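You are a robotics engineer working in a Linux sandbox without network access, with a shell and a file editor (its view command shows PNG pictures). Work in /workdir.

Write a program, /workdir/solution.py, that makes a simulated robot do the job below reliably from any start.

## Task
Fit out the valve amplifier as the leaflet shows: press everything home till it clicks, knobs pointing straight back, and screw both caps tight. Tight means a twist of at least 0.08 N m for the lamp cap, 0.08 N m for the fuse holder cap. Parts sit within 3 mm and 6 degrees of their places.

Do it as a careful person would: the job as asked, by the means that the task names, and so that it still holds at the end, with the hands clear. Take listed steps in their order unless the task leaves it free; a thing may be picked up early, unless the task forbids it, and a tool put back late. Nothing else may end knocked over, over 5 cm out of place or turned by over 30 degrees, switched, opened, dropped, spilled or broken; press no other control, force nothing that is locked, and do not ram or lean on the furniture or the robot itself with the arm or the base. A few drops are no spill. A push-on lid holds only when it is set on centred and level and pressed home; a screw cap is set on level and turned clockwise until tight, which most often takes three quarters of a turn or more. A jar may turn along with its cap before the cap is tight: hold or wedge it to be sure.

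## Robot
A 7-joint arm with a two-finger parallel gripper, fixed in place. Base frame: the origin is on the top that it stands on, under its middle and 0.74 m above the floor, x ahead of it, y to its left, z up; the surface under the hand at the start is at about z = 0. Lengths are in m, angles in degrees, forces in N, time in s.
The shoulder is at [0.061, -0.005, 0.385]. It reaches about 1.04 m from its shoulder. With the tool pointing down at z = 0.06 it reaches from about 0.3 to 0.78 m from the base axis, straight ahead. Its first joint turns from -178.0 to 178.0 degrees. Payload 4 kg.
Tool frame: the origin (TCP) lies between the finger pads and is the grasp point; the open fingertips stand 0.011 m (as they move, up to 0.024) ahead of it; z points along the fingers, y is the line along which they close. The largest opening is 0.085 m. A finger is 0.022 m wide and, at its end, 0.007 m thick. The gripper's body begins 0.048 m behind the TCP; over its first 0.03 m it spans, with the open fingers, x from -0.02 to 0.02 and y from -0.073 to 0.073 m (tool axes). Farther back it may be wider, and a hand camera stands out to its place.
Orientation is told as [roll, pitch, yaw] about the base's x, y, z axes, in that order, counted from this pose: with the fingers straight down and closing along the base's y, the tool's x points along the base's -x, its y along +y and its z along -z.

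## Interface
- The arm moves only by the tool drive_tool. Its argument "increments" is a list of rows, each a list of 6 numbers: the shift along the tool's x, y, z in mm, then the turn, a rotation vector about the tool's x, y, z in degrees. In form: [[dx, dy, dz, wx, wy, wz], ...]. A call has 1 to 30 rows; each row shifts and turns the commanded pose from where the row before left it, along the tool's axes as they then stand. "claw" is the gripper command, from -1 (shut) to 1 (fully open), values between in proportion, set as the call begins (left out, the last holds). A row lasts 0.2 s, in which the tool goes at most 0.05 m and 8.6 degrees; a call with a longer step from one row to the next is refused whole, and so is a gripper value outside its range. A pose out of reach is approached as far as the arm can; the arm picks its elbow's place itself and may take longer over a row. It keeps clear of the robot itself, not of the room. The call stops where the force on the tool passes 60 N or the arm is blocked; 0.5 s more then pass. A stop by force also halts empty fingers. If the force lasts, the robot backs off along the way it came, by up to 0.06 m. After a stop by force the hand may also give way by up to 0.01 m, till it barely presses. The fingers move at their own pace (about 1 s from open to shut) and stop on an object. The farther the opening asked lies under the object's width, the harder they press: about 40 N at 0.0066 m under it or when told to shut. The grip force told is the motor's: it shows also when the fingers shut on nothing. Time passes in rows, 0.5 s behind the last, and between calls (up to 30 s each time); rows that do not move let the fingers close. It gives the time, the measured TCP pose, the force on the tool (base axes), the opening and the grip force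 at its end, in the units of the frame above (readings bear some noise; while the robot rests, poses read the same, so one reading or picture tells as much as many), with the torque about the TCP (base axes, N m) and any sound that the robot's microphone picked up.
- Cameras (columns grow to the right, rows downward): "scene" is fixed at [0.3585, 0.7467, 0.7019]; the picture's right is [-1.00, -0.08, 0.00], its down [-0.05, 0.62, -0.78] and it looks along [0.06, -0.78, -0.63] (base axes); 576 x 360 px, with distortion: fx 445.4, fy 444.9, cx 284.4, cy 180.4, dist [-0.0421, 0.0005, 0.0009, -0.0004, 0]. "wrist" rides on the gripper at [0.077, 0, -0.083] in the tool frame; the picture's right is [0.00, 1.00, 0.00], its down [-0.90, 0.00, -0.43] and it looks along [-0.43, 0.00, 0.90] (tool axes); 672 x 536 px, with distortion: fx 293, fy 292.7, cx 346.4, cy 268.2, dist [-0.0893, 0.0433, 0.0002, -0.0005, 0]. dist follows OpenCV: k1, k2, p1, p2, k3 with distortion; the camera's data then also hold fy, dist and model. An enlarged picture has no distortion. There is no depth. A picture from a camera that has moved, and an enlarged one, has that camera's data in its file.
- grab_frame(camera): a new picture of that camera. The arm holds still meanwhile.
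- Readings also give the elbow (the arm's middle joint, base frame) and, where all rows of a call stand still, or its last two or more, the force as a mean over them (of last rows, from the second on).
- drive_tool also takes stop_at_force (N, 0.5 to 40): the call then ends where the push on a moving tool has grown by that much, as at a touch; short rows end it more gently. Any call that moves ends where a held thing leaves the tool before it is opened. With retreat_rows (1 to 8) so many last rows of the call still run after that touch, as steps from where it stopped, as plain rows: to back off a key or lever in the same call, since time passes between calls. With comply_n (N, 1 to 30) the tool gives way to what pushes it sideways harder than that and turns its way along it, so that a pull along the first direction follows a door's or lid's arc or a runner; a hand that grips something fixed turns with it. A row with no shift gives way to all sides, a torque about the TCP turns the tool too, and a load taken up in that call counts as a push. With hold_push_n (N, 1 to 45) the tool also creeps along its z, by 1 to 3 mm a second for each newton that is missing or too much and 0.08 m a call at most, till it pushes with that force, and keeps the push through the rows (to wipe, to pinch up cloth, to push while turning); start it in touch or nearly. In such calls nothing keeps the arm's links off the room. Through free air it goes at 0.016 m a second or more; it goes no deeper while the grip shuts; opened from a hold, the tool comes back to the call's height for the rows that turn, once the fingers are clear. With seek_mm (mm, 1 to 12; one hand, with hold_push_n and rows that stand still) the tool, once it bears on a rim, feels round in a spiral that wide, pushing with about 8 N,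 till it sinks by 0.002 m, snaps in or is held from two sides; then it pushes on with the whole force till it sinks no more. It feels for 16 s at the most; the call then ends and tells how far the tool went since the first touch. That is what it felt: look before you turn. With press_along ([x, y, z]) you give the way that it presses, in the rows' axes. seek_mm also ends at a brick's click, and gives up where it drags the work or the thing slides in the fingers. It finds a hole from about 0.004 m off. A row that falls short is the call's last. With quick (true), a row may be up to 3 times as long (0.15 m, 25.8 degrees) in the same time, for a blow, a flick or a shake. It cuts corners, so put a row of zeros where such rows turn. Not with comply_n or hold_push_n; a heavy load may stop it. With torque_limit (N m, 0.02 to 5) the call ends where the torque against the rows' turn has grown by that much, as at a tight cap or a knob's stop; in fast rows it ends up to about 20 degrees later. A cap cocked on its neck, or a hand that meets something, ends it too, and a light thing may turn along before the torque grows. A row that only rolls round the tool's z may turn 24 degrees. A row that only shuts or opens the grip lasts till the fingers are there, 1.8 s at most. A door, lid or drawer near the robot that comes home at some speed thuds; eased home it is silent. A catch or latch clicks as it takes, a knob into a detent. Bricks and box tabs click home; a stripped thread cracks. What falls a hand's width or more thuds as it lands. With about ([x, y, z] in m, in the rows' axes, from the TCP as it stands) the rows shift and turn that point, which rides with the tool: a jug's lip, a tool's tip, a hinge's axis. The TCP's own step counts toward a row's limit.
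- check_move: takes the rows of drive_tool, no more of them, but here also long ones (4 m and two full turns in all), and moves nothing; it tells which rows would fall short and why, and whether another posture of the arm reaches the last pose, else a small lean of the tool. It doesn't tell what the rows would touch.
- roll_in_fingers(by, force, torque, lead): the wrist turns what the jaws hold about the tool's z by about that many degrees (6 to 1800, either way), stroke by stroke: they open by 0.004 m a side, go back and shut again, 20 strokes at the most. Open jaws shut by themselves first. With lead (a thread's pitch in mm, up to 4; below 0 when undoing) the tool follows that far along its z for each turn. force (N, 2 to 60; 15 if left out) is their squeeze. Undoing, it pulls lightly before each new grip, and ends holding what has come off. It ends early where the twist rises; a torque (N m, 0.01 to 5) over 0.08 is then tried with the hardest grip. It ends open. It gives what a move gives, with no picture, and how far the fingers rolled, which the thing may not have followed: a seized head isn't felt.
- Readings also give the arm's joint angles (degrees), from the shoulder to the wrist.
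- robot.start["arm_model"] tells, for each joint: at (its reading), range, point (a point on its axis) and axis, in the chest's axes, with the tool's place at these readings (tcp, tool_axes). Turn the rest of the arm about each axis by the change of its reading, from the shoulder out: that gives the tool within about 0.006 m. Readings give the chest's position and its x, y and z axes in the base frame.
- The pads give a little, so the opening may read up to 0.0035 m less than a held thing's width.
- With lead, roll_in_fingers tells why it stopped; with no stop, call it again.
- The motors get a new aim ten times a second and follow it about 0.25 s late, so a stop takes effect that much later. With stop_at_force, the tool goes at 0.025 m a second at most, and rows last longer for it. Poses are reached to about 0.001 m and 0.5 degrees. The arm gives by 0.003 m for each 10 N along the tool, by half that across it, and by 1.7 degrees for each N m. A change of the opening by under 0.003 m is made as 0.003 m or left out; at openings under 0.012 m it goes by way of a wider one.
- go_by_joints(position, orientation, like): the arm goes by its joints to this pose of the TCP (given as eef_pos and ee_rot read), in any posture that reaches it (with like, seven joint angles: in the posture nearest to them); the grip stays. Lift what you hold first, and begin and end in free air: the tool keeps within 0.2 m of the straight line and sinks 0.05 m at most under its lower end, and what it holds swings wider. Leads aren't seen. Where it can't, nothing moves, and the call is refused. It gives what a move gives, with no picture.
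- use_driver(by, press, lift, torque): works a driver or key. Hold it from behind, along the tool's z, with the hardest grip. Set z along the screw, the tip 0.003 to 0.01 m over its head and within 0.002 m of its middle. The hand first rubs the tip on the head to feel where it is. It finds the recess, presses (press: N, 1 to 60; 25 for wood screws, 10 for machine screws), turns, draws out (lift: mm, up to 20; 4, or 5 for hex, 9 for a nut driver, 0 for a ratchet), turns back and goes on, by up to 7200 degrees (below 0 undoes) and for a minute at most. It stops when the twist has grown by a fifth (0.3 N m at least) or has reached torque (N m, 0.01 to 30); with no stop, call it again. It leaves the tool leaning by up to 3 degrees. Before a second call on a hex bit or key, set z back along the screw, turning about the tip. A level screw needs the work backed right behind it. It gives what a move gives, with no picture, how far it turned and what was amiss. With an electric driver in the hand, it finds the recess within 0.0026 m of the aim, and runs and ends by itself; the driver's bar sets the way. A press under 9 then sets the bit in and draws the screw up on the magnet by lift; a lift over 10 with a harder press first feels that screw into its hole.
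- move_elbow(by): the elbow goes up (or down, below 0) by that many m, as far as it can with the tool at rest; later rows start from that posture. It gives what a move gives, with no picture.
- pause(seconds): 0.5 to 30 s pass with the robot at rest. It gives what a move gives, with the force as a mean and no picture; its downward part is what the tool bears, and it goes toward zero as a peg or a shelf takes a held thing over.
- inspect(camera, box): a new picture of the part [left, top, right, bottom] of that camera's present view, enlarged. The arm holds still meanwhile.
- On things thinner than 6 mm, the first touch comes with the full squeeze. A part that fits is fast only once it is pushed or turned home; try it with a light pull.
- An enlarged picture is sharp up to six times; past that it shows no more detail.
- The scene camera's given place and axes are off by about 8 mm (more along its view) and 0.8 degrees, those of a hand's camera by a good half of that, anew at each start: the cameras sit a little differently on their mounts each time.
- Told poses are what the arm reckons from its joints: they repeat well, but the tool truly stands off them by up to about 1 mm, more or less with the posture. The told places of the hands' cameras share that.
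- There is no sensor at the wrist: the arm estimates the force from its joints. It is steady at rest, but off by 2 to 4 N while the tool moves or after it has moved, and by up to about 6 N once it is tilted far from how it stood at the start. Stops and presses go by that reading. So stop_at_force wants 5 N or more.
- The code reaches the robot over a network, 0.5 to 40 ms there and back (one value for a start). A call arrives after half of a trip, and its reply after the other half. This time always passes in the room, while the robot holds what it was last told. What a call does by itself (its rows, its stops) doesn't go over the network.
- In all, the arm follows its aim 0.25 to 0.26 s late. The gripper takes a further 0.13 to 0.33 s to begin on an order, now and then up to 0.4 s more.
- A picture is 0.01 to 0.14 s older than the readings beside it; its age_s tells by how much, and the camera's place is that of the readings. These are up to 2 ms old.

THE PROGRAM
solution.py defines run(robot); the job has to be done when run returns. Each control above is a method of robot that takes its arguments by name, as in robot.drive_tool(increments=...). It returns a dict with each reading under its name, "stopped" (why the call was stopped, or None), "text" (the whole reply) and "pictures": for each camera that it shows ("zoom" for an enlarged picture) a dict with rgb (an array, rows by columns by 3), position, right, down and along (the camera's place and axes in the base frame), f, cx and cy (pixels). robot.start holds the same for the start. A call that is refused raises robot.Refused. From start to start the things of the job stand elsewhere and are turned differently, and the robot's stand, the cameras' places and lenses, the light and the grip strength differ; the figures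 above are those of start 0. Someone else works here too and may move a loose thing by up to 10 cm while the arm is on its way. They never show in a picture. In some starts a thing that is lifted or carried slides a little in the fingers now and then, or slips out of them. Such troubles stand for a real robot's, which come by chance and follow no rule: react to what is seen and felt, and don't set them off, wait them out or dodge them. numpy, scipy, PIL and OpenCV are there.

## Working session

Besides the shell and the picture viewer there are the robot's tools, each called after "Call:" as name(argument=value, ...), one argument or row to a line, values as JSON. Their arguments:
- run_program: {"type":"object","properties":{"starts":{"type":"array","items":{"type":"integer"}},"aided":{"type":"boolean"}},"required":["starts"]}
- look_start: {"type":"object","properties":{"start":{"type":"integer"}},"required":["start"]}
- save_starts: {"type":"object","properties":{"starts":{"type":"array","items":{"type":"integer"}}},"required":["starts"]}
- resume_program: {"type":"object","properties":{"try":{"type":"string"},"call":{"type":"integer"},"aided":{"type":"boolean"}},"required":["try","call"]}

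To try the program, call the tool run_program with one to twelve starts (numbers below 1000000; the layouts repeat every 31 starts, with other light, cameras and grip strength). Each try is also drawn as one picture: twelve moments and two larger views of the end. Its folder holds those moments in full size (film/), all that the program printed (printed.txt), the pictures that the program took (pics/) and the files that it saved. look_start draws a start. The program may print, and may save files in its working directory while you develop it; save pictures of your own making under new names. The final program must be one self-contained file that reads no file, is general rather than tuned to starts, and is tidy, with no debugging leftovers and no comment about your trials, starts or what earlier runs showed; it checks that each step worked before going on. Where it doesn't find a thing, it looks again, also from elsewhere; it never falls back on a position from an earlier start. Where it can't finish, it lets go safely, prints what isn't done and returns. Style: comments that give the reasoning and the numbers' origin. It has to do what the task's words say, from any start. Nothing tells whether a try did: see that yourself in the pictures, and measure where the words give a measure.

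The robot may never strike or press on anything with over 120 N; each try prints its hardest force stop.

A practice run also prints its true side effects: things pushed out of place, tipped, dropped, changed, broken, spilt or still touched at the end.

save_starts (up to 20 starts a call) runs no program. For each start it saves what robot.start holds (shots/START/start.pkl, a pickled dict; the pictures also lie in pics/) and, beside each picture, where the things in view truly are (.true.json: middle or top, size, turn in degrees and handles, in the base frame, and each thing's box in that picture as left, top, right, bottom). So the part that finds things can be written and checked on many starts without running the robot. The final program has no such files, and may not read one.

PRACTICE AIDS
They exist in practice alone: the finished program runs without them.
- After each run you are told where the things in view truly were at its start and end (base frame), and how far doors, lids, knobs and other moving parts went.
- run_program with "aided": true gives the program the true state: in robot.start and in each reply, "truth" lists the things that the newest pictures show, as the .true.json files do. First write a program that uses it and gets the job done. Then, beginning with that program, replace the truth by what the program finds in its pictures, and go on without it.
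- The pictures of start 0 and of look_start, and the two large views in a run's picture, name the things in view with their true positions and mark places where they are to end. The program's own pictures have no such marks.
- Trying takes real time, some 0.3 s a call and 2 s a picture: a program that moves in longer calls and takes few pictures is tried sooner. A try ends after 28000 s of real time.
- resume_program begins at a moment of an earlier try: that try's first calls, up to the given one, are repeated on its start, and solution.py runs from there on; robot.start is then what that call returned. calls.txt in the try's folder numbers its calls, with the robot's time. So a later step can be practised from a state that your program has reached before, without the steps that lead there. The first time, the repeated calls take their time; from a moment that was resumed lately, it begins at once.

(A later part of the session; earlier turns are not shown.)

```bash
cd /workdir; cat src/80_handling.py; cat src/55_bench.py
```

```text
# --------------------------------------------------------------------------------------
# Handling parts
# --------------------------------------------------------------------------------------

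TOUCH, DRAGGING = 7.0, 6.0  # N; the force reading wanders by up to 4 N while the arm moves
# Parts slide in the fingers from about 35 N on, so harder pushes are made on their tops.
PUSHES_IN_HAND, PUSHES_ON_TOP = (16, 26), (20, 32, 45)
THREAD_PITCH = 0.75 * MM
TIGHT = 0.1  # N m in three strokes running: the task's 0.08, and half the error of one reading


class Handler:
    """Takes parts, puts them down, presses them home and turns them."""

    def __init__(self, surveyor, planner):
        self.surveyor, self.planner = surveyor, planner
        self.mover, self.arm, self.bench = surveyor.mover, surveyor.arm, surveyor.bench
        self.width = 0.0  # of the part in the hand

    def opening(self, tool, width, part):
        """The widest opening, up to 6 mm a side, that brings the fingers no nearer to other things."""
        widths = width + 2 * np.arange(LEAST_MARGIN, 6.1 * MM, MM)
        tools = tool.shifted(np.zeros((len(widths), 3)))
        gaps = hand_gaps(self.bench.solids(part) + self.bench.clutter, tools, widths, 3 * MM, -np.inf)
        return widths[gaps > gaps[0] - 0.3 * MM].max()

    @staticmethod
    def stand_off(tool, part):
        """From a grip, the way to where the fingers are well over the part; in the pads' plane."""
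        closing = tool.rot[:, 1]
        way = unit(UP - closing[2] * closing)
        top = part.pose.place(part.kind.hull)[:, 2].max()
        return way * max(0.04, top + 0.022 - tool.place([0, 0, tip_reach(0)])[2]) / way[2]

    def approach(self, tool, way):
        """Goes to `way` off a pose of the tool, which counts as failed if the arm can't get there."""
        try:
            self.mover.travel(tool.shifted(way))
        except Trouble:
            self.planner.failed.append(tool)
            raise

    def feel_to(self, tool, way):
        """Comes along `way` to a pose that should be free, ready to stop at a touch."""
        arm = self.arm
        for short, step in ((12, 5), (5, 4), (0, 3)):  # each leg makes up the last one's error
            pose = tool.shifted(short * MM * unit(way))
            if arm.glide(pose, step * MM, stop_at_force=TOUCH) and norm(arm.tool.pos - pose.pos) > 2.5 * MM:
                arm.glide(tool.shifted(way), 0.01)
                self.planner.failed.append(tool)
                raise Trouble("the fingers met something", tool.pos)

    def sound(self, tool, part):
        """A slim part that lies there leaves the fingertips no room for the 1 mm that heights are
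        off, so they feel for what it lies on. Corrects the part's height and the hand's."""
        arm, bench, hand = self.arm, self.bench, self.mover.balls()
        drops = np.arange(0, 4.6, 0.1) * MM
        gap = drops[clearance(bench.slabs(), tool.shifted(-np.outer(drops, UP)), hand) < 0].min(initial=1)
        if gap == 1 or clearance(bench.solids(part), tool.shifted(-UP * gap)[None], hand)[0] < -0.2 * MM:
            return
        arm.glide(tool.shifted(-UP * (gap + 4 * MM)), 1.5 * MM, stop_at_force=TOUCH)
        error = np.clip(arm.tool.pos[2] + gap - tool.pos[2], -2.5 * MM, 2.5 * MM)
        resting = bench.lay_down(part.kind, part.middle, bearing(part.pose.axis))
        rise = Part(part.kind, resting).middle[2] + error - part.middle[2]
        part.pose = part.pose.shifted(UP * rise)
        # A little deeper than planned is surer, but the tips reach out by 0.4 mm as they shut.
        arm.settle(tool.shifted(UP * max(rise - MM, error - gap + 0.4 * MM)))

    def grip(self, tool, width, part):
        """Shuts the fingers on a part, and checks by their opening that they hold it."""
        opening = self.arm.width
        self.arm.open_to(width - 13 * MM)  # the full squeeze, but they cannot snap shut on losing it
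        if not -3.5 * MM < self.arm.width - width < 2.5 * MM:  # the pads give by up to 3.5 mm
            self.arm.open_to(opening)
            self.arm.glide(self.arm.tool.shifted(self.stand_off(tool, part)), 0.01)
            self.planner.failed.append(tool)
            raise Trouble(f"the fingers did not get hold of the {part.kind.name}", part.middle)

    def hover(self, transfer, opening):
        """Goes over a part and checks its place. Gives the tool's pose on it, and the way out."""
        part, before = transfer.part, transfer.part.pose
        tool = before @ transfer.grip
        way = self.stand_off(tool, part)
        self.arm.open_to(opening)
        self.approach(tool, way)
        self.surveyor.glance(part, rise=0.15, lean=0.3, swing=3)
        if norm(part.pose.pos - before.pos) > 3 * MM:
            raise Trouble(f"the {part.kind.name} has shifted")
        if not self.arm.is_at(tool.shifted(way)):
            self.approach(tool, way)
        tool = tool.turned(least_turn(before.axis, part.pose.axis), before.pos)
        return tool.shifted(part.pose.pos - before.pos), way

    def drag(self, transfer):
        """The fingertips grip better than the bench does, so the part goes along with them."""
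        arm, part = self.arm, transfer.part
        tool, way = self.hover(transfer, transfer.width)
        self.feel_to(tool.shifted(UP * MM), way)
        arm.push_down(DRAGGING, rest=6)
        rows = straight_way(arm.tool, arm.tool.shifted(transfer.drag), 0.004)
        arm.push_down(DRAGGING, list(rows), stop_at_force=15)
        arm.glide(arm.tool.shifted(way), 0.01)
        part.pose = part.pose.shifted(transfer.drag)
        self.planner.failed.append(tool)  # in case that it has stayed behind
        self.surveyor.glance(part, shift=3, swing=10)

    def pick(self, transfer):
        arm, part = self.arm, transfer.part
        tool, way = self.hover(transfer, self.opening(part.pose @ transfer.grip, transfer.width, part))
        self.feel_to(tool, way)
        if part.lying:
            self.sound(tool, part)
        self.grip(tool, transfer.width, part)
        self.bench.parts.remove(part)
        self.mover.load, self.width = self.centred(Part(part.kind, arm.tool.inverse() @ part.pose)), transfer.width
        arm.glide(arm.tool.shifted(UP * 0.02), 0.005)
        self.check_held()

    @staticmethod
    def centred(load):
        """The pads draw a part to their middle, and square to them."""
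        along = abs(load.pose.axis[1]) > 0.7
        square = load.pose.axis * ([0, 1, 0] if along else [1, 0, 1])
        load.pose = load.pose.turned(least_turn(load.pose.axis, square), load.middle)
        load.pose = load.pose.shifted(-Y * load.middle[1])
        return load

    def check_held(self):
        if self.arm.width < self.width - 4 * MM:
            raise Dropped("the part slipped out of the fingers", self.arm.tool.pos)

    def measure_held(self):
        """Looks at how the part now sits in the fingers."""
        arm, load = self.arm, self.mover.load
        self.check_held()
        if abs(load.pose.axis[1]) > 0.7:  # held by its ends, which the pads hide
            return
        picture = arm.close_up(arm.tool.place(load.middle), 0.012 + load.kind.length / 2 * MM, 0.5 * MM)
        height = load.pose.local(UP * (tip_reach(self.width) - 5 * MM))[2]
        sighting = fit_held(picture, load, np.clip(height, 0, load.kind.length * MM), self.bench.things())
        part = sighting.part if sighting.sure else self.held()
        self.surveyor.read_pointer(part, [picture])
        load.pose = arm.tool.inverse() @ part.pose

    def aim(self, tool, goal):
        """The pose nearest to this one of the tool that has the held part right at the goal."""
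        load = self.mover.load
        if goal.keyed:
            return goal.pose @ load.pose.inverse()
        tool = tool.turned(least_turn((tool @ load.pose).axis, goal.pose.axis), tool.pos)
        return tool.shifted(goal.pose.pos - (tool @ load.pose).pos)

    def held(self):
        return Part(self.mover.load.kind, self.arm.tool @ self.mover.load.pose)

    def put(self, goals):
        """Brings the held part to the best of the goals, lets go of it there, and gives it."""
        arm = self.arm
        goal, tool = self.planner.placing(self.mover.load, self.width, goals)
        clicks = arm.clicks
        if goal.seat:
            self.insert(goal, tool)
        else:
            self.set_down(goal, tool)
        part = self.held()
        if goal.seat:  # it drops in as far as it goes by itself, or stays where it was pushed
            part.clicked = arm.clicks > clicks
            foot = (part.pose.pos[2] - self.bench.level) / MM
            height = goal.seat.home if part.clicked else np.clip(foot + 1, goal.seat.home, goal.seat.snug)
            upright = part.pose.turned(least_turn(part.pose.axis, UP), part.pose.pos)
            part.pose = Pose(self.bench.place(goal.seat, height).pos, upright.rot)
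            part.seat = goal.seat if goal.seat.fixture is CHASSIS else None
        self.release(part)
        return part

    def put_down_here(self):
        """As a last resort, lowers the held part onto whatever is below it."""
        arm = self.arm
        arm.glide(arm.tool.shifted(UP * (self.bench.level - arm.tool.pos[2])), 0.005, stop_at_force=TOUCH)
        self.release(self.held())

    def release(self, part):
        arm, tool = self.arm, self.arm.tool
        arm.open_to(self.opening(tool, self.width, None))
        self.mover.load = None
        self.bench.parts.append(part)
        arm.glide(tool.shifted(self.stand_off(tool, part)), 0.01)
        if part.kind is KNOB or not part.clicked:  # a click tells more than a picture does
            self.surveyor.glance(part, shift=1.5, rise=1 if part.seat else 0.15, lean=2, swing=6)

    def set_down(self, goal, tool):
        arm = self.arm
        self.approach(tool, UP * 0.025)
        self.measure_held()
        tool = self.aim(tool, goal)
        if not arm.glide(tool.shifted(UP * 5 * MM), 0.005, stop_at_force=TOUCH):
            arm.glide(tool.shifted(-UP * 5 * MM), 0.002, stop_at_force=TOUCH)
        if arm.tool.pos[2] > tool.pos[2] + 5 * MM:
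            raise Trouble("something is in the way", goal.pose.pos)

    def refit(self, fixture):
        """Checks a fixture's place from close by, for it is loose. Gives the change in its pose."""
        bench, old, held = self.bench, self.bench.poses[fixture], self.held()
        picture = self.arm.picture()
        pose, support = fit_fixture([picture], fixture, old, bench.part_solids() + held.kind.solids(held.pose), 1.5)
        if support < 0.75 * FIXTURE_SEEN:
            raise Trouble(f"the {fixture.name} is not where it was", self.arm.tool.pos)
        bench.move(fixture, pose)
        return pose @ old.inverse()

    def insert(self, goal, tool):
        """Lowers the held part into or onto a seat, and pushes it home if it has a click."""
        arm, seat = self.arm, goal.seat
        depth, slim = (goal.pose.pos[2] - self.bench.level) / MM, seat.kind in SLIM

        def aimed(height):
            return self.aim(tool, goal).shifted(UP * (height - depth) * MM)

        def foot():
            return (self.held().pose.pos[2] - self.bench.level) / MM

        def is_in():
            aside = norm((self.held().pose.pos - goal.pose.pos)[:2]) / MM
            needed = seat.mouth - seat.kind.length / 6 if slim else min(seat.snug + 2, seat.mouth - 1)
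            return (foot() < needed and aside < 4.5
                    and angle_between(self.held().pose.axis, UP) < 12)

        self.approach(tool, UP * (seat.mouth + 14 - depth) * MM)
        self.measure_held()
        if seat.fixture is CHASSIS:
            goal = Goal(self.refit(CHASSIS) @ goal.pose, seat=seat)
        # Feeling for the hole would swivel a slim part in the fingers. That is rather set down anew,
        # each time shifted along the pads, the one way in which its place is unsure.
        along_pads = unit(np.cross(tool.rot[:, 1], UP))
        for shift in (0, 0, 1.7, -1.7, 3.4, -3.4) if slim else (0, 0, 0):
            for over in (8, 3):
                arm.glide(aimed(seat.mouth + over).shifted(shift * MM * along_pads), 0.004)
            down = aimed(max(depth, seat.snug) - 0.5).shifted(shift * MM * along_pads)
            arm.glide(down, 0.003, stop_at_force=TOUCH)
            if not is_in() and not slim:
                arm.push_down(10, rest=2, seek_mm=3)
            if is_in() and slim:  # the hand also sinks if the part gives way in the fingers
                self.measure_held()
            if is_in():
                break
            arm.glide(arm.tool.shifted(UP * (seat.mouth + 12 - foot()) * MM), 0.005)
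            self.measure_held()
        else:
            raise Trouble(f"the {seat.kind.name} does not go in")
        if goal.keyed:
            self.true_pointer(seat)
        if depth < seat.snug:
            self.push_till_click(PUSHES_IN_HAND, lambda: foot() < seat.home - 2)

    def true_pointer(self, seat):
        """A knob that has clicked home no longer turns, so it is trued while loose on its shaft."""
        arm, snug = self.arm, self.bench.place(seat, seat.snug)
        for _ in range(3):
            seen = along_pointer(arm.close_up(snug.place([0, 0, 0.01]), 0.02), snug)
            error = wrap(snug.yaw - seen.yaw) if seen else 0.0
            if abs(error) < 1.2:
                break
            arm.glide(arm.tool.turned(about(UP, np.clip(error, -15, 15)), snug.pos))
        self.mover.load.pose = arm.tool.inverse() @ snug

    def push_till_click(self, forces, too_deep):
        arm, clicks = self.arm, self.arm.clicks
        for force in forces:
            arm.push_down(force, rest=4)
            if arm.clicks > clicks or too_deep():
                break
        arm.push_down(3, rest=3)  # the arm is springy: ease off before letting go
        return arm.clicks > clicks

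    def press_on_top(self, part):
        """Presses a seated part home with the shut fingertips."""
        arm = self.arm
        tilt, spin = grid([0, 8, -8, 15, -15, 22, -22, 30, -30, 37, -37], SPINS)
        # On a flat top, a leaning fingertip bears with its lower edge; that goes over the middle.
        aside = 9 * MM * np.sign(tilt) * (part.kind.radii[-1] > 5)
        tools = (Pose(part.top, about(UP, spin) @ POINTING_DOWN @ about(Y, tilt))
                 @ Pose(np.outer(aside, X) - UP * tip_reach(0)))
        cost = self.planner.rate(tools, 0.0, part) + 4 * tilt_cost(tilt)
        if not np.isfinite(cost.min()):
            raise Trouble(f"the fingers cannot reach the top of the {part.kind.name}")
        tool = tools[cost.argmin()]
        arm.open_to(0)
        self.approach(tool, UP * 0.03)
        self.feel_to(tool.shifted(UP * 4 * MM), UP * 0.026)
        sunk = tool.pos[2] - (part.seat.snug - part.seat.home + 3) * MM
        arm.glide(tool.shifted(-UP * 4 * MM), 0.002, stop_at_force=TOUCH)
        part.clicked = self.push_till_click(PUSHES_ON_TOP, lambda: arm.tool.pos[2] < sunk)
        arm.glide(tool.shifted(UP * 0.045), 0.01)

    def screw_tight(self, part):
        """Screws a cap on, stroke by stroke, till the fingers slip on it.

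        The tool leans where it must, so each stroke swings it about the cap's axis. The torque
        reading is off by 0.1 N m or so after a move, but steady at rest, so the twist on the cap is
        what it loses when the fingers open. Slipping pads give 0.2 to 0.4 N m."""
        arm, axis = self.arm, self.bench.place(part.seat, 0).pos
        start, width, sweep = self.planner.stroke(part, 105)
        way = self.stand_off(start, part)
        opening = min(self.opening(start.turned(about(UP, -sweep * share), axis), width, part)
                      for share in (0, 0.5, 1))
        arm.open_to(opening)
        self.approach(start, way)
        self.feel_to(start, way)
        twists, tight = [], False

        def swung(tool, first, last):
            angles = np.linspace(first, last, int(np.ceil(abs(last - first) / 7)) + 1)[1:]
            return [tool.turned(about(UP, -angle), axis) for angle in angles]

        def torque():
            return arm.reading["ft_torque"][2] + np.cross(arm.tool.pos - axis, arm.reading["ft_force"])[2]

        # The threads are some three turns long.
        while not tight and sweep * len(twists) < 6 * 360:
            self.grip(start, width, part)
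            if twists:
                arm.follow(swung(start, 0, sweep))
            else:  # pressed down at first, so that the thread takes
                arm.push_down(6, swung(arm.tool, 0, sweep))
                arm.push_down(2, rest=2)
            gripping = torque()
            arm.open_to(opening)
            twists.append(gripping - torque())
            tight = len(twists) > 2 and min(twists[-3:]) > TIGHT
            if not tight:
                start = start.shifted(-UP * THREAD_PITCH * sweep / 360 * (sweep * len(twists) < 3 * 360))
                arm.follow(swung(start, sweep, 0))
                arm.settle(start, 0.6 * MM)
        arm.glide(arm.tool.shifted(way), 0.01)
        return tight


# --------------------------------------------------------------------------------------
# What is known of the bench
# --------------------------------------------------------------------------------------

# The robot's own foot plate, its column, and the post on the plate.
ROBOT_STAND = [Box(Pose(), (-90, -133, 0), (123, 215, 103)), Rod(Pose(), 60, 0, 62, 0, 460),
               Rod(Pose(), -30, 170, 45, 0, 900)]
SQUARE = 0.03


class Bench:
    def __init__(self):
        self.level = 0.0  # height of the bench top
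        self.poses = {}   # of the fixtures found so far
        self.leaflet = None  # its pose, once found
        self.parts = []   # all known parts, but for one in the hand
        self.clutter = []  # solids for whatever else lies about
        self.bare = set()  # the squares of a grid of side SQUARE where the bare bench top was seen

    def row(self):
        """The chassis's frame, turned about if need be so that y points away from the robot."""
        chassis = self.poses[CHASSIS]
        facing = chassis.local(SHOULDER)[1] < 0
        return chassis if facing else chassis @ HALF_TURN

    def leaflet_room(self):
        """The space in which the leaflet may stand, for all that is known so far."""
        if self.leaflet:
            return leaflet_solid(self.leaflet, 8)
        if CHASSIS in self.poses:
            return Box(self.row() @ Pose([0, 0.11, 0]) @ LEAFLET_FACE, (-370, 0, 0), (370, 150, 320))
        return self.all_below(280)

    def part_solids(self, *without):
        return [solid for part in self.parts if part not in without for solid in part.kind.solids(part.pose)]

    def things(self, *without):
        """The solids of the fixtures and of the parts."""
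        return ([solid for fixture, pose in self.poses.items() for solid in fixture.solids(pose)]
                + self.part_solids(*without))

    def solids(self, *without):
        return [self.all_below(0), self.leaflet_room()] + ROBOT_STAND + self.things(*without)

    def slabs(self):
        """The solids whose level tops things can rest on."""
        return [self.all_below(0)] + [box for fixture, pose in self.poses.items() for box in fixture.slabs(pose)]

    def all_below(self, height):
        return Box(Pose([0, 0, self.level]), (-2000, -2000, -500), (2000, 2000, height))

    def ground(self, points):
        """The height of the face that something would rest on at these places."""
        height = np.full(np.shape(points)[:-1], self.level)
        for box in self.slabs():
            over = (np.abs(box.pose.local(points)) <= box.half)[..., :2].all(-1)
            height = np.where(over, np.maximum(height, box.top), height)
        return height

    def lay_down(self, kind, middle, yaw):
        """The pose in which a part comes to rest on its side, its top toward `yaw`: of all slopes,
        the one that brings its middle lowest. That also covers one that hangs over an edge."""
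        heights = np.arange(0.01, kind.length, 0.5)
        along, slopes = (heights - kind.length / 2) * MM, np.arange(-25, 25.1, 0.5)
        line, radii = middle + np.outer(along, heading(yaw)), kind.radius_at(heights) * MM
        below = self.ground(line)
        needed = below + radii
        for share in (-0.7, -0.35, 0.35, 0.7):  # its flank may rest on a low step, though not on a wall
            step = self.ground(line + np.outer(share * radii, heading(yaw + 90)))
            needed = np.where(step < below + radii, np.maximum(needed, step + radii * np.sqrt(1 - share ** 2)), needed)
        lift = (needed - np.outer(np.tan(np.radians(slopes)), along)).max(1) + 2e-6 * np.abs(slopes)
        rot = about(UP, yaw) @ about(Y, 90 - slopes[lift.argmin()])
        return Pose([*middle[:2], lift.min()], rot) @ Pose([0, 0, -kind.length / 2 * MM])

    def place(self, seat, height):
        """The pose of a part in a seat, its foot at this height (mm) and its x to the back."""
        return self.poses[seat.fixture] @ level_pose(*np.array([*seat.at, height]) * MM, 90.0)

    def loose(self, kind):
        return [part for part in self.parts if part.kind is kind and not part.seat]

    def occupant(self, seat):
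        return next((part for part in self.parts if part.seat is seat), None)

    def vacant(self, seat):
        point = self.place(seat, seat.mouth + 3).pos
        return all(part.kind.shape(part.pose).distance(point) > seat.kind.radius * MM for part in self.parts)

    def move(self, fixture, pose):
        """Notes a fixture's newly measured pose. What is on it has gone along with it."""
        if fixture in self.poses:
            old = self.poses[fixture]
            for part in self.parts:
                if (np.abs(old.local(part.middle)[:2]) < np.array(fixture.size) / 2 * MM).all():
                    part.pose = pose @ old.inverse() @ part.pose
        self.poses[fixture] = pose
```

```bash
cd /workdir/dev; grep -n "PART_SEEN\|certainty\|def sure" ../src/*.py; cat ed.py; cat dev.py; cat p3.py
```

```text
../src/57_finding.py:6:PART_SEEN = 0.08  # the score below which a fit is a chance one
../src/57_finding.py:61:    def certainty(self):
../src/57_finding.py:66:    def sure(self):
../src/57_finding.py:68:        return self.certainty > 0.42
../src/70_survey.py:159:            if sighting.score > PART_SEEN and self.missing()[sighting.part.kind]:
../src/70_survey.py:172:                if self.missing()[kind] and sighting.score > PART_SEEN / 2 and not taken:
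../src/70_survey.py:195:            if sighting.certainty < 0.6:
../src/70_survey.py:197:        if sighting.certainty > 0.46 and len(pictures) > 1:  # a plug in the cable case reaches 0.42
def sub(p,a,b):
    import glob
    p=glob.glob('/workdir/src/%s*'%p)[0] if not p.startswith('dev') else '/workdir/'+p
    s=open(p).read(); assert s.count(a)==1,(p,a,s.count(a)); open(p,'w').write(s.replace(a,b))


# ---------------- development wrapper ----------------
import pickle, time, sys, traceback
TN={'knob':'amplifier knob','fuse':'mains fuse','bulb':'pilot bulb','shield':'valve shield','rectifier':'rectifier valve'}
class Spy:
    def __init__(s, robot):
        s.r=robot; s.start=robot.start; s.Refused=robot.Refused; s.n=0; s.f=open('log.txt','w'); s.e=open('ev.txt','w'); s.last=robot.start; s.truth=[]; s.widths={}; s.truths={}
    def ev(s,*a):
        print(s.n,'t%.0f'%s.last['time'],*a,file=s.e,flush=True); print('   #',*a,file=s.f,flush=True)
    def __getattr__(s,name):
        def call(**k):
            s.n+=1
            try: r=getattr(s.r,name)(**k)
            except s.Refused as e:
                print(s.n,name,'REFUSED',e,file=s.f); raise
            if name in('grab_frame','inspect'):
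                s.truth=r.get('truth',[]); s.widths[s.n]=s.last['width']; s.truths[s.n]=s.truth; print(s.n,name,file=s.f)
            elif 'eef_pos' in r:
                s.last=r
                kk={a:(b if a!='increments' else len(b)) for a,b in k.items() if a not in('like','position','orientation','press_along')}
                kk=' '.join('%s=%s'%(a[:5],round(b,2)) for a,b in kk.items())
                print(s.n,name[:5],kk,'t',r['time'],np.round(np.array(r['eef_pos'])*1e3,1).tolist(),np.round(r['ee_rot']).astype(int).tolist(),'F',r['ft_force'],'Tz',r['ft_torque'][2],'w',round(r['width']*1e3,1),round(r['gripper_force']),'q',[round(x) for x in r['joint angles']],r.get('heard') or '',(r['stopped'] or '')[:70],file=s.f,flush=True)
                if r.get('heard') and 'snap' not in str(r['heard']): s.ev('HEARD',r['heard'])
                if r['stopped'] and 'as was asked' not in r['stopped']: s.ev('STOP',r['stopped'][:110])
            return r
        return call
def mm(v): return '(%s)'%' '.join('%.1f'%x for x in np.asarray(v)*1e3)
def pdesc(p): return '%s %s %s'%(p.kind.name,'(%d %d %d)'%tuple(p.middle*1e3),'up%.0f'%angle_between(p.pose.axis,UP) if p.upright else 'LY%.0f/%.0f'%(bearing(p.pose.axis),angle_between(p.pose.axis,UP)))
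def terr(R,p):
    T=[t for t in R.truth if t['name']==TN.get(p.kind.name,p.kind.name)]
    if not T: return ''
    t=min(T,key=lambda t:norm(t['centre']-p.middle)); d=p.middle-t['centre']
    return 'T%s/%s'%(mm(d),t['tilt']) if norm(d)<0.03 else ''
def snap(job,name):
    b=job.bench; pk=lambda P:(np.array(P.pos),np.array(P.rot)); c=job.arm.calibration
    pickle.dump(dict(parts=[(p.kind.name,pk(p.pose),SEATS.index(p.seat) if p.seat else None) for p in b.parts],poses={f.name:pk(p) for f,p in b.poses.items()},
      clutter=[(c_.plan.middle,c_.level,c_.aside) for c_ in b.clutter],level=b.level,bare=b.bare,leaflet=b.leaflet and pk(b.leaflet),err=pk(c.mount_error),plate=c.plate_rgb,widths=job.arm.robot.widths,truths=job.arm.robot.truths if name=='end' else {},
      load=(job.mover.load.kind.name,pk(job.mover.load.pose)) if job.mover.load else None,tool=pk(job.arm.tool),failed=[pk(p) for p in job.planner.failed]),open(name+'.pkl','wb'))
def hook(owner,name,after=None,before=None):
    f=getattr(owner,name) if not isinstance(owner,dict) else owner[name]
    def g(*a,**k):
        c=before(*a,**k) if before else None
        r=f(*a,**k)
        if after: after(r,c,*a,**k)
        return r
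    if isinstance(owner,dict): owner[name]=g
    else: setattr(owner,name,g)
def run(robot):
    R=Spy(robot); job=Job(R); G=globals(); last={}; ev=R.ev; cpu=time.process_time(); troubles=[]
    def keep(key): return lambda r,c,*a,**k: last.__setitem__(key,r)
    for n in('fit_part','fit_either_way','fit_held','fit_fixture','along_pointer'): hook(G,n,keep(n))
    sc=lambda s:'%d/%d'%(s.edges*100,s.tints*100)
    hook(G,'calibrate',lambda r,c,*a:ev('calib',mm(r[0].pos),rotvec_of(r[0].rot).round(2),'chassis',mm(r[1].pos),'%.1f s%.2f'%(r[1].yaw,r[2])))
    hook(Surveyor,'study',lambda r,c,s,p,side:ev('study',mm(p[:2]),'missing',{k.name:n for k,n in s.missing().items()}))
    hook(Surveyor,'locate',lambda r,c,s,f,*a:r and ev('located',f.name,mm(s.bench.poses[f].pos),'%.1f'%s.bench.poses[f].yaw))
    hook(Surveyor,'examine',lambda r,c,s,p:ev('examine',pdesc(last['fit_either_way'].part),sc(last['fit_either_way']),'ok' if last['fit_either_way'].sure else 'NO',terr(R,last['fit_either_way'].part)))
    hook(Surveyor,'search',lambda r,c,*a,**k:snap(job,'s%04d'%R.n))
    hook(Surveyor,'confirm',lambda r,c,s,p,P,**k:(len(P)==1 or not r or 'shift' in k) and ev(' glance%s'%(len(P) if len(P)>1 else ''),p.kind.name,sc(last['fit_part']),'d',mm(last['fit_part'].part.pose.pos-c.pos),'a%.1f'%angle_between(c.axis,last['fit_part'].part.pose.axis),'z%.1f'%(p.pose.pos[2]*1e3),
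         ('ptr %.1f%s'%(wrap(p.pose.yaw-job.bench.poses[CHASSIS].yaw-90),'' if last.get('along_pointer') else '?')) if p.kind is KNOB else '',terr(R,p),'' if r else 'FAIL'),lambda s,p,P,**k:p.pose)
    def tdesc(T):
        if not T: return None
        tool=T.part.pose@T.grip
        if not T.goals: return '%s c%.1f DRAG %s tilt%.0f'%(pdesc(T.part),T.cost,mm(T.drag),angle_between(tool.axis,-UP))
        g=T.goals[0]
        return '%s c%.1f %sa%.0f h%.0f tilt%.0f -> %s'%(pdesc(T.part),T.cost,'END ' if abs(T.grip.rot[2,1])>.7 else '',angle_between(T.grip.axis,-UP),T.grip.place([0,0,tip_reach(T.width)])[2]*1e3,angle_between(tool.axis,-UP),'seat' if g.seat and g.seat.fixture is CHASSIS else 'stand' if g.pose.axis[2]>.7 else 'lay')
    def planned(r,c,*a):
        ev('PLAN',tdesc(r),'cpu%.0f'%(time.process_time()-c))
        if not r or r.cost>6: snap(job,'p%04d'%R.n)
    for n in('next_transfer','clearing_transfer'): hook(Planner,n,planned,lambda *a:time.process_time())
    hook(Planner,'stroke',lambda r,c,*a:ev(' stroke tilt%.0f sweep%.0f'%(angle_between(r[0].axis,-UP),r[2])))
    hook(Handler,'grip',lambda r,c,s,tool,w,p:p.seat or ev(' grip w%.1f/%.1f f%.0f'%(s.arm.width*1e3,w*1e3,s.arm.reading['gripper_force']),'off',mm(tool.local(s.arm.tool.pos))))
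    hook(Handler,'sound',lambda r,c,s,tool,p:ev(' sound dz%.1f tool%.1f'%((p.middle[2]-c)*1e3,(s.arm.tool.pos[2]-tool.pos[2])*1e3)),lambda s,tool,p:p.middle[2])
    def held(r,c,s,**k):
        if 'fit_held' not in last: return
        S=last.pop('fit_held'); d=(s.arm.tool@c).inverse()@S.part.pose
        ev(' held',sc(S),'d',mm(S.part.pose.pos-(s.arm.tool@c).pos),'a%.1f'%angle_between(d.axis,UP),('spin%.1f%s'%((c.inverse()@s.mover.load.pose).yaw,'' if last.get('along_pointer') else '?')) if S.part.kind is KNOB else '','TAKEN' if norm(c.pos-s.mover.load.pose.pos)>1e-5 else '',terr(R,S.part))
    hook(Handler,'measure_held',held,lambda s,**k:s.mover.load.pose)
    hook(Handler,'refit',lambda r,c,s,f:ev(' refit s%.2f'%last['fit_fixture'][1],mm((r@c).pos-c.pos),'%.2f'%r.yaw),lambda s,f:s.bench.poses[f])
    hook(Handler,'insert',lambda r,c,s,g,t:ev(' inserted foot',mm(s.held().pose.pos-s.bench.place(g.seat,0).pos),'clicks',s.arm.clicks-c),lambda s,*a:s.arm.clicks)
    hook(Handler,'press_on_top',lambda r,c,s,p:ev(' top press',p.clicked))
    hook(Handler,'true_pointer',lambda r,c,s,seat:ev(' trued by %.1f'%wrap(s.arm.tool.yaw-c),'left',last['along_pointer'] and round(wrap(last['along_pointer'].yaw-s.bench.place(seat,0).yaw),1)),lambda s,seat:s.arm.tool.yaw)
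    hook(Mover,'cross_over',lambda r,c,s,g,q,f:r or ev(' NOCROSS',mm(g.pos),'tilt%.0f'%angle_between(g.axis,-UP),q.round(),s.arm.joints.round()))
    hook(Handler,'screw_tight',lambda r,c,s,p:ev(' screwed',r))
    def rec(s,t,seat): ev('TROUBLE',t); troubles.append('%d:%s'%(R.n,str(t)[:40])); snap(job,'t%04d'%R.n)
    hook(Job,'recover',None,rec)
    hook(Job,'fill',None,lambda s,seat:ev('== seat',SEATS.index(seat),seat.kind.name))
    G['print']=lambda *a,**k:__import__('builtins').print(*a,**k) if 'file' in k else None
    try:
        try: experiment(job,R) if "experiment" in G else job.run()
        except (Trouble,Hopeless) as t: ev('GAVE UP',t)
        job.finish()
    except Exception: ev('EXC',traceback.format_exc()); sys.stdout.write(traceback.format_exc()[-400:])
    snap(job,'end'); del G['print']
    print('done',len(job.done),'t%.0f'%R.last['time'],'cpu%.0f'%(time.process_time()-cpu),'calls',R.n,'rss',__import__('resource').getrusage(0).ru_maxrss//1024,len(troubles),'troubles',' | '.join(troubles[:3]))
# planner + way finding simulation with rebuilt clutter
from g4 import *
from p2 import tdesc
class FakeArm:
    def __init__(s,q,w): s.set(q); s.width=w
    def set(s,q): s.joints=np.array(q,float); s.tool=tool_pose(s.joints)
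def simulate(b,name,show=6):
    pl=Planner(b); arm=FakeArm([14.5,34.6,-24.2,86.3,15.2,62.5,138.1],0.04); m=Mover(arm,b); log=[]
    def go(goal):
        t=time.time()
        for k,q in enumerate((posture(goal,arm.joints)[0],posture(goal)[0])):
            w=m.find_way(goal,q,CARRY_FLOOR)
            if w: break
        arm.set(q); log.append(time.time()-t)
        return '' if w and not k else ' (2nd)' if w else ' NOWAY'
    for seat in SEATS:
        out=[]
        if b.occupant(seat): continue
        while not b.occupant(seat) and len(out)<6:
            t=time.time(); T=pl.next_transfer(seat) or pl.clearing_transfer(seat.kind); out.append('%s t%.0f'%(tdesc(T),time.time()-t))
            if not T: break
            tool=T.part.pose@T.grip; arm.width=T.width+0.008; out[-1]+=go(tool.shifted(Handler.stand_off(tool,T.part)))
            if not T.goals: T.part.pose=T.part.pose.shifted(T.drag); continue
            arm.set(posture(tool.shifted(UP*0.02),arm.joints)[0]); arm.width=T.width
            b.parts.remove(T.part); m.load=Part(T.part.kind,T.grip.inverse()); g,tool=pl.placing(m.load,T.width,T.goals)
            out[-1]+=go(tool.shifted(UP*(0.025 if not g.seat else (g.seat.mouth+14)*MM-g.pose.pos[2]))); m.load=None
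            b.parts.append(T.part); T.part.pose=g.pose; arm.set(posture(tool.shifted(Handler.stand_off(tool,T.part)),arm.joints)[0])
            if g.seat is seat: T.part.seat=seat; T.part.pose=b.place(seat,seat.home)
        if not b.occupant(seat) and b.loose(seat.kind): p=b.loose(seat.kind)[0]; p.seat=seat; p.pose=b.place(seat,seat.home)
        o=' | '.join(out)
        if not T or len(out)>2 or 'NOWAY' in o or '2nd' in o or max(map(float,re.findall(r' c(\d+\.\d)',o)))>show: print(name,SEATS.index(seat),o,flush=True)
    print(name,'way cpu mean %.2f max %.2f'%(np.mean(log),max(log)),flush=True)
if __name__=='__main__':
  for name in sys.argv[1:]:
    R=Run(name); simulate(rebuild(R,R.bench(sorted(glob.glob(R.d+'s0*.pkl'))[0][-9:-4])),name)
```

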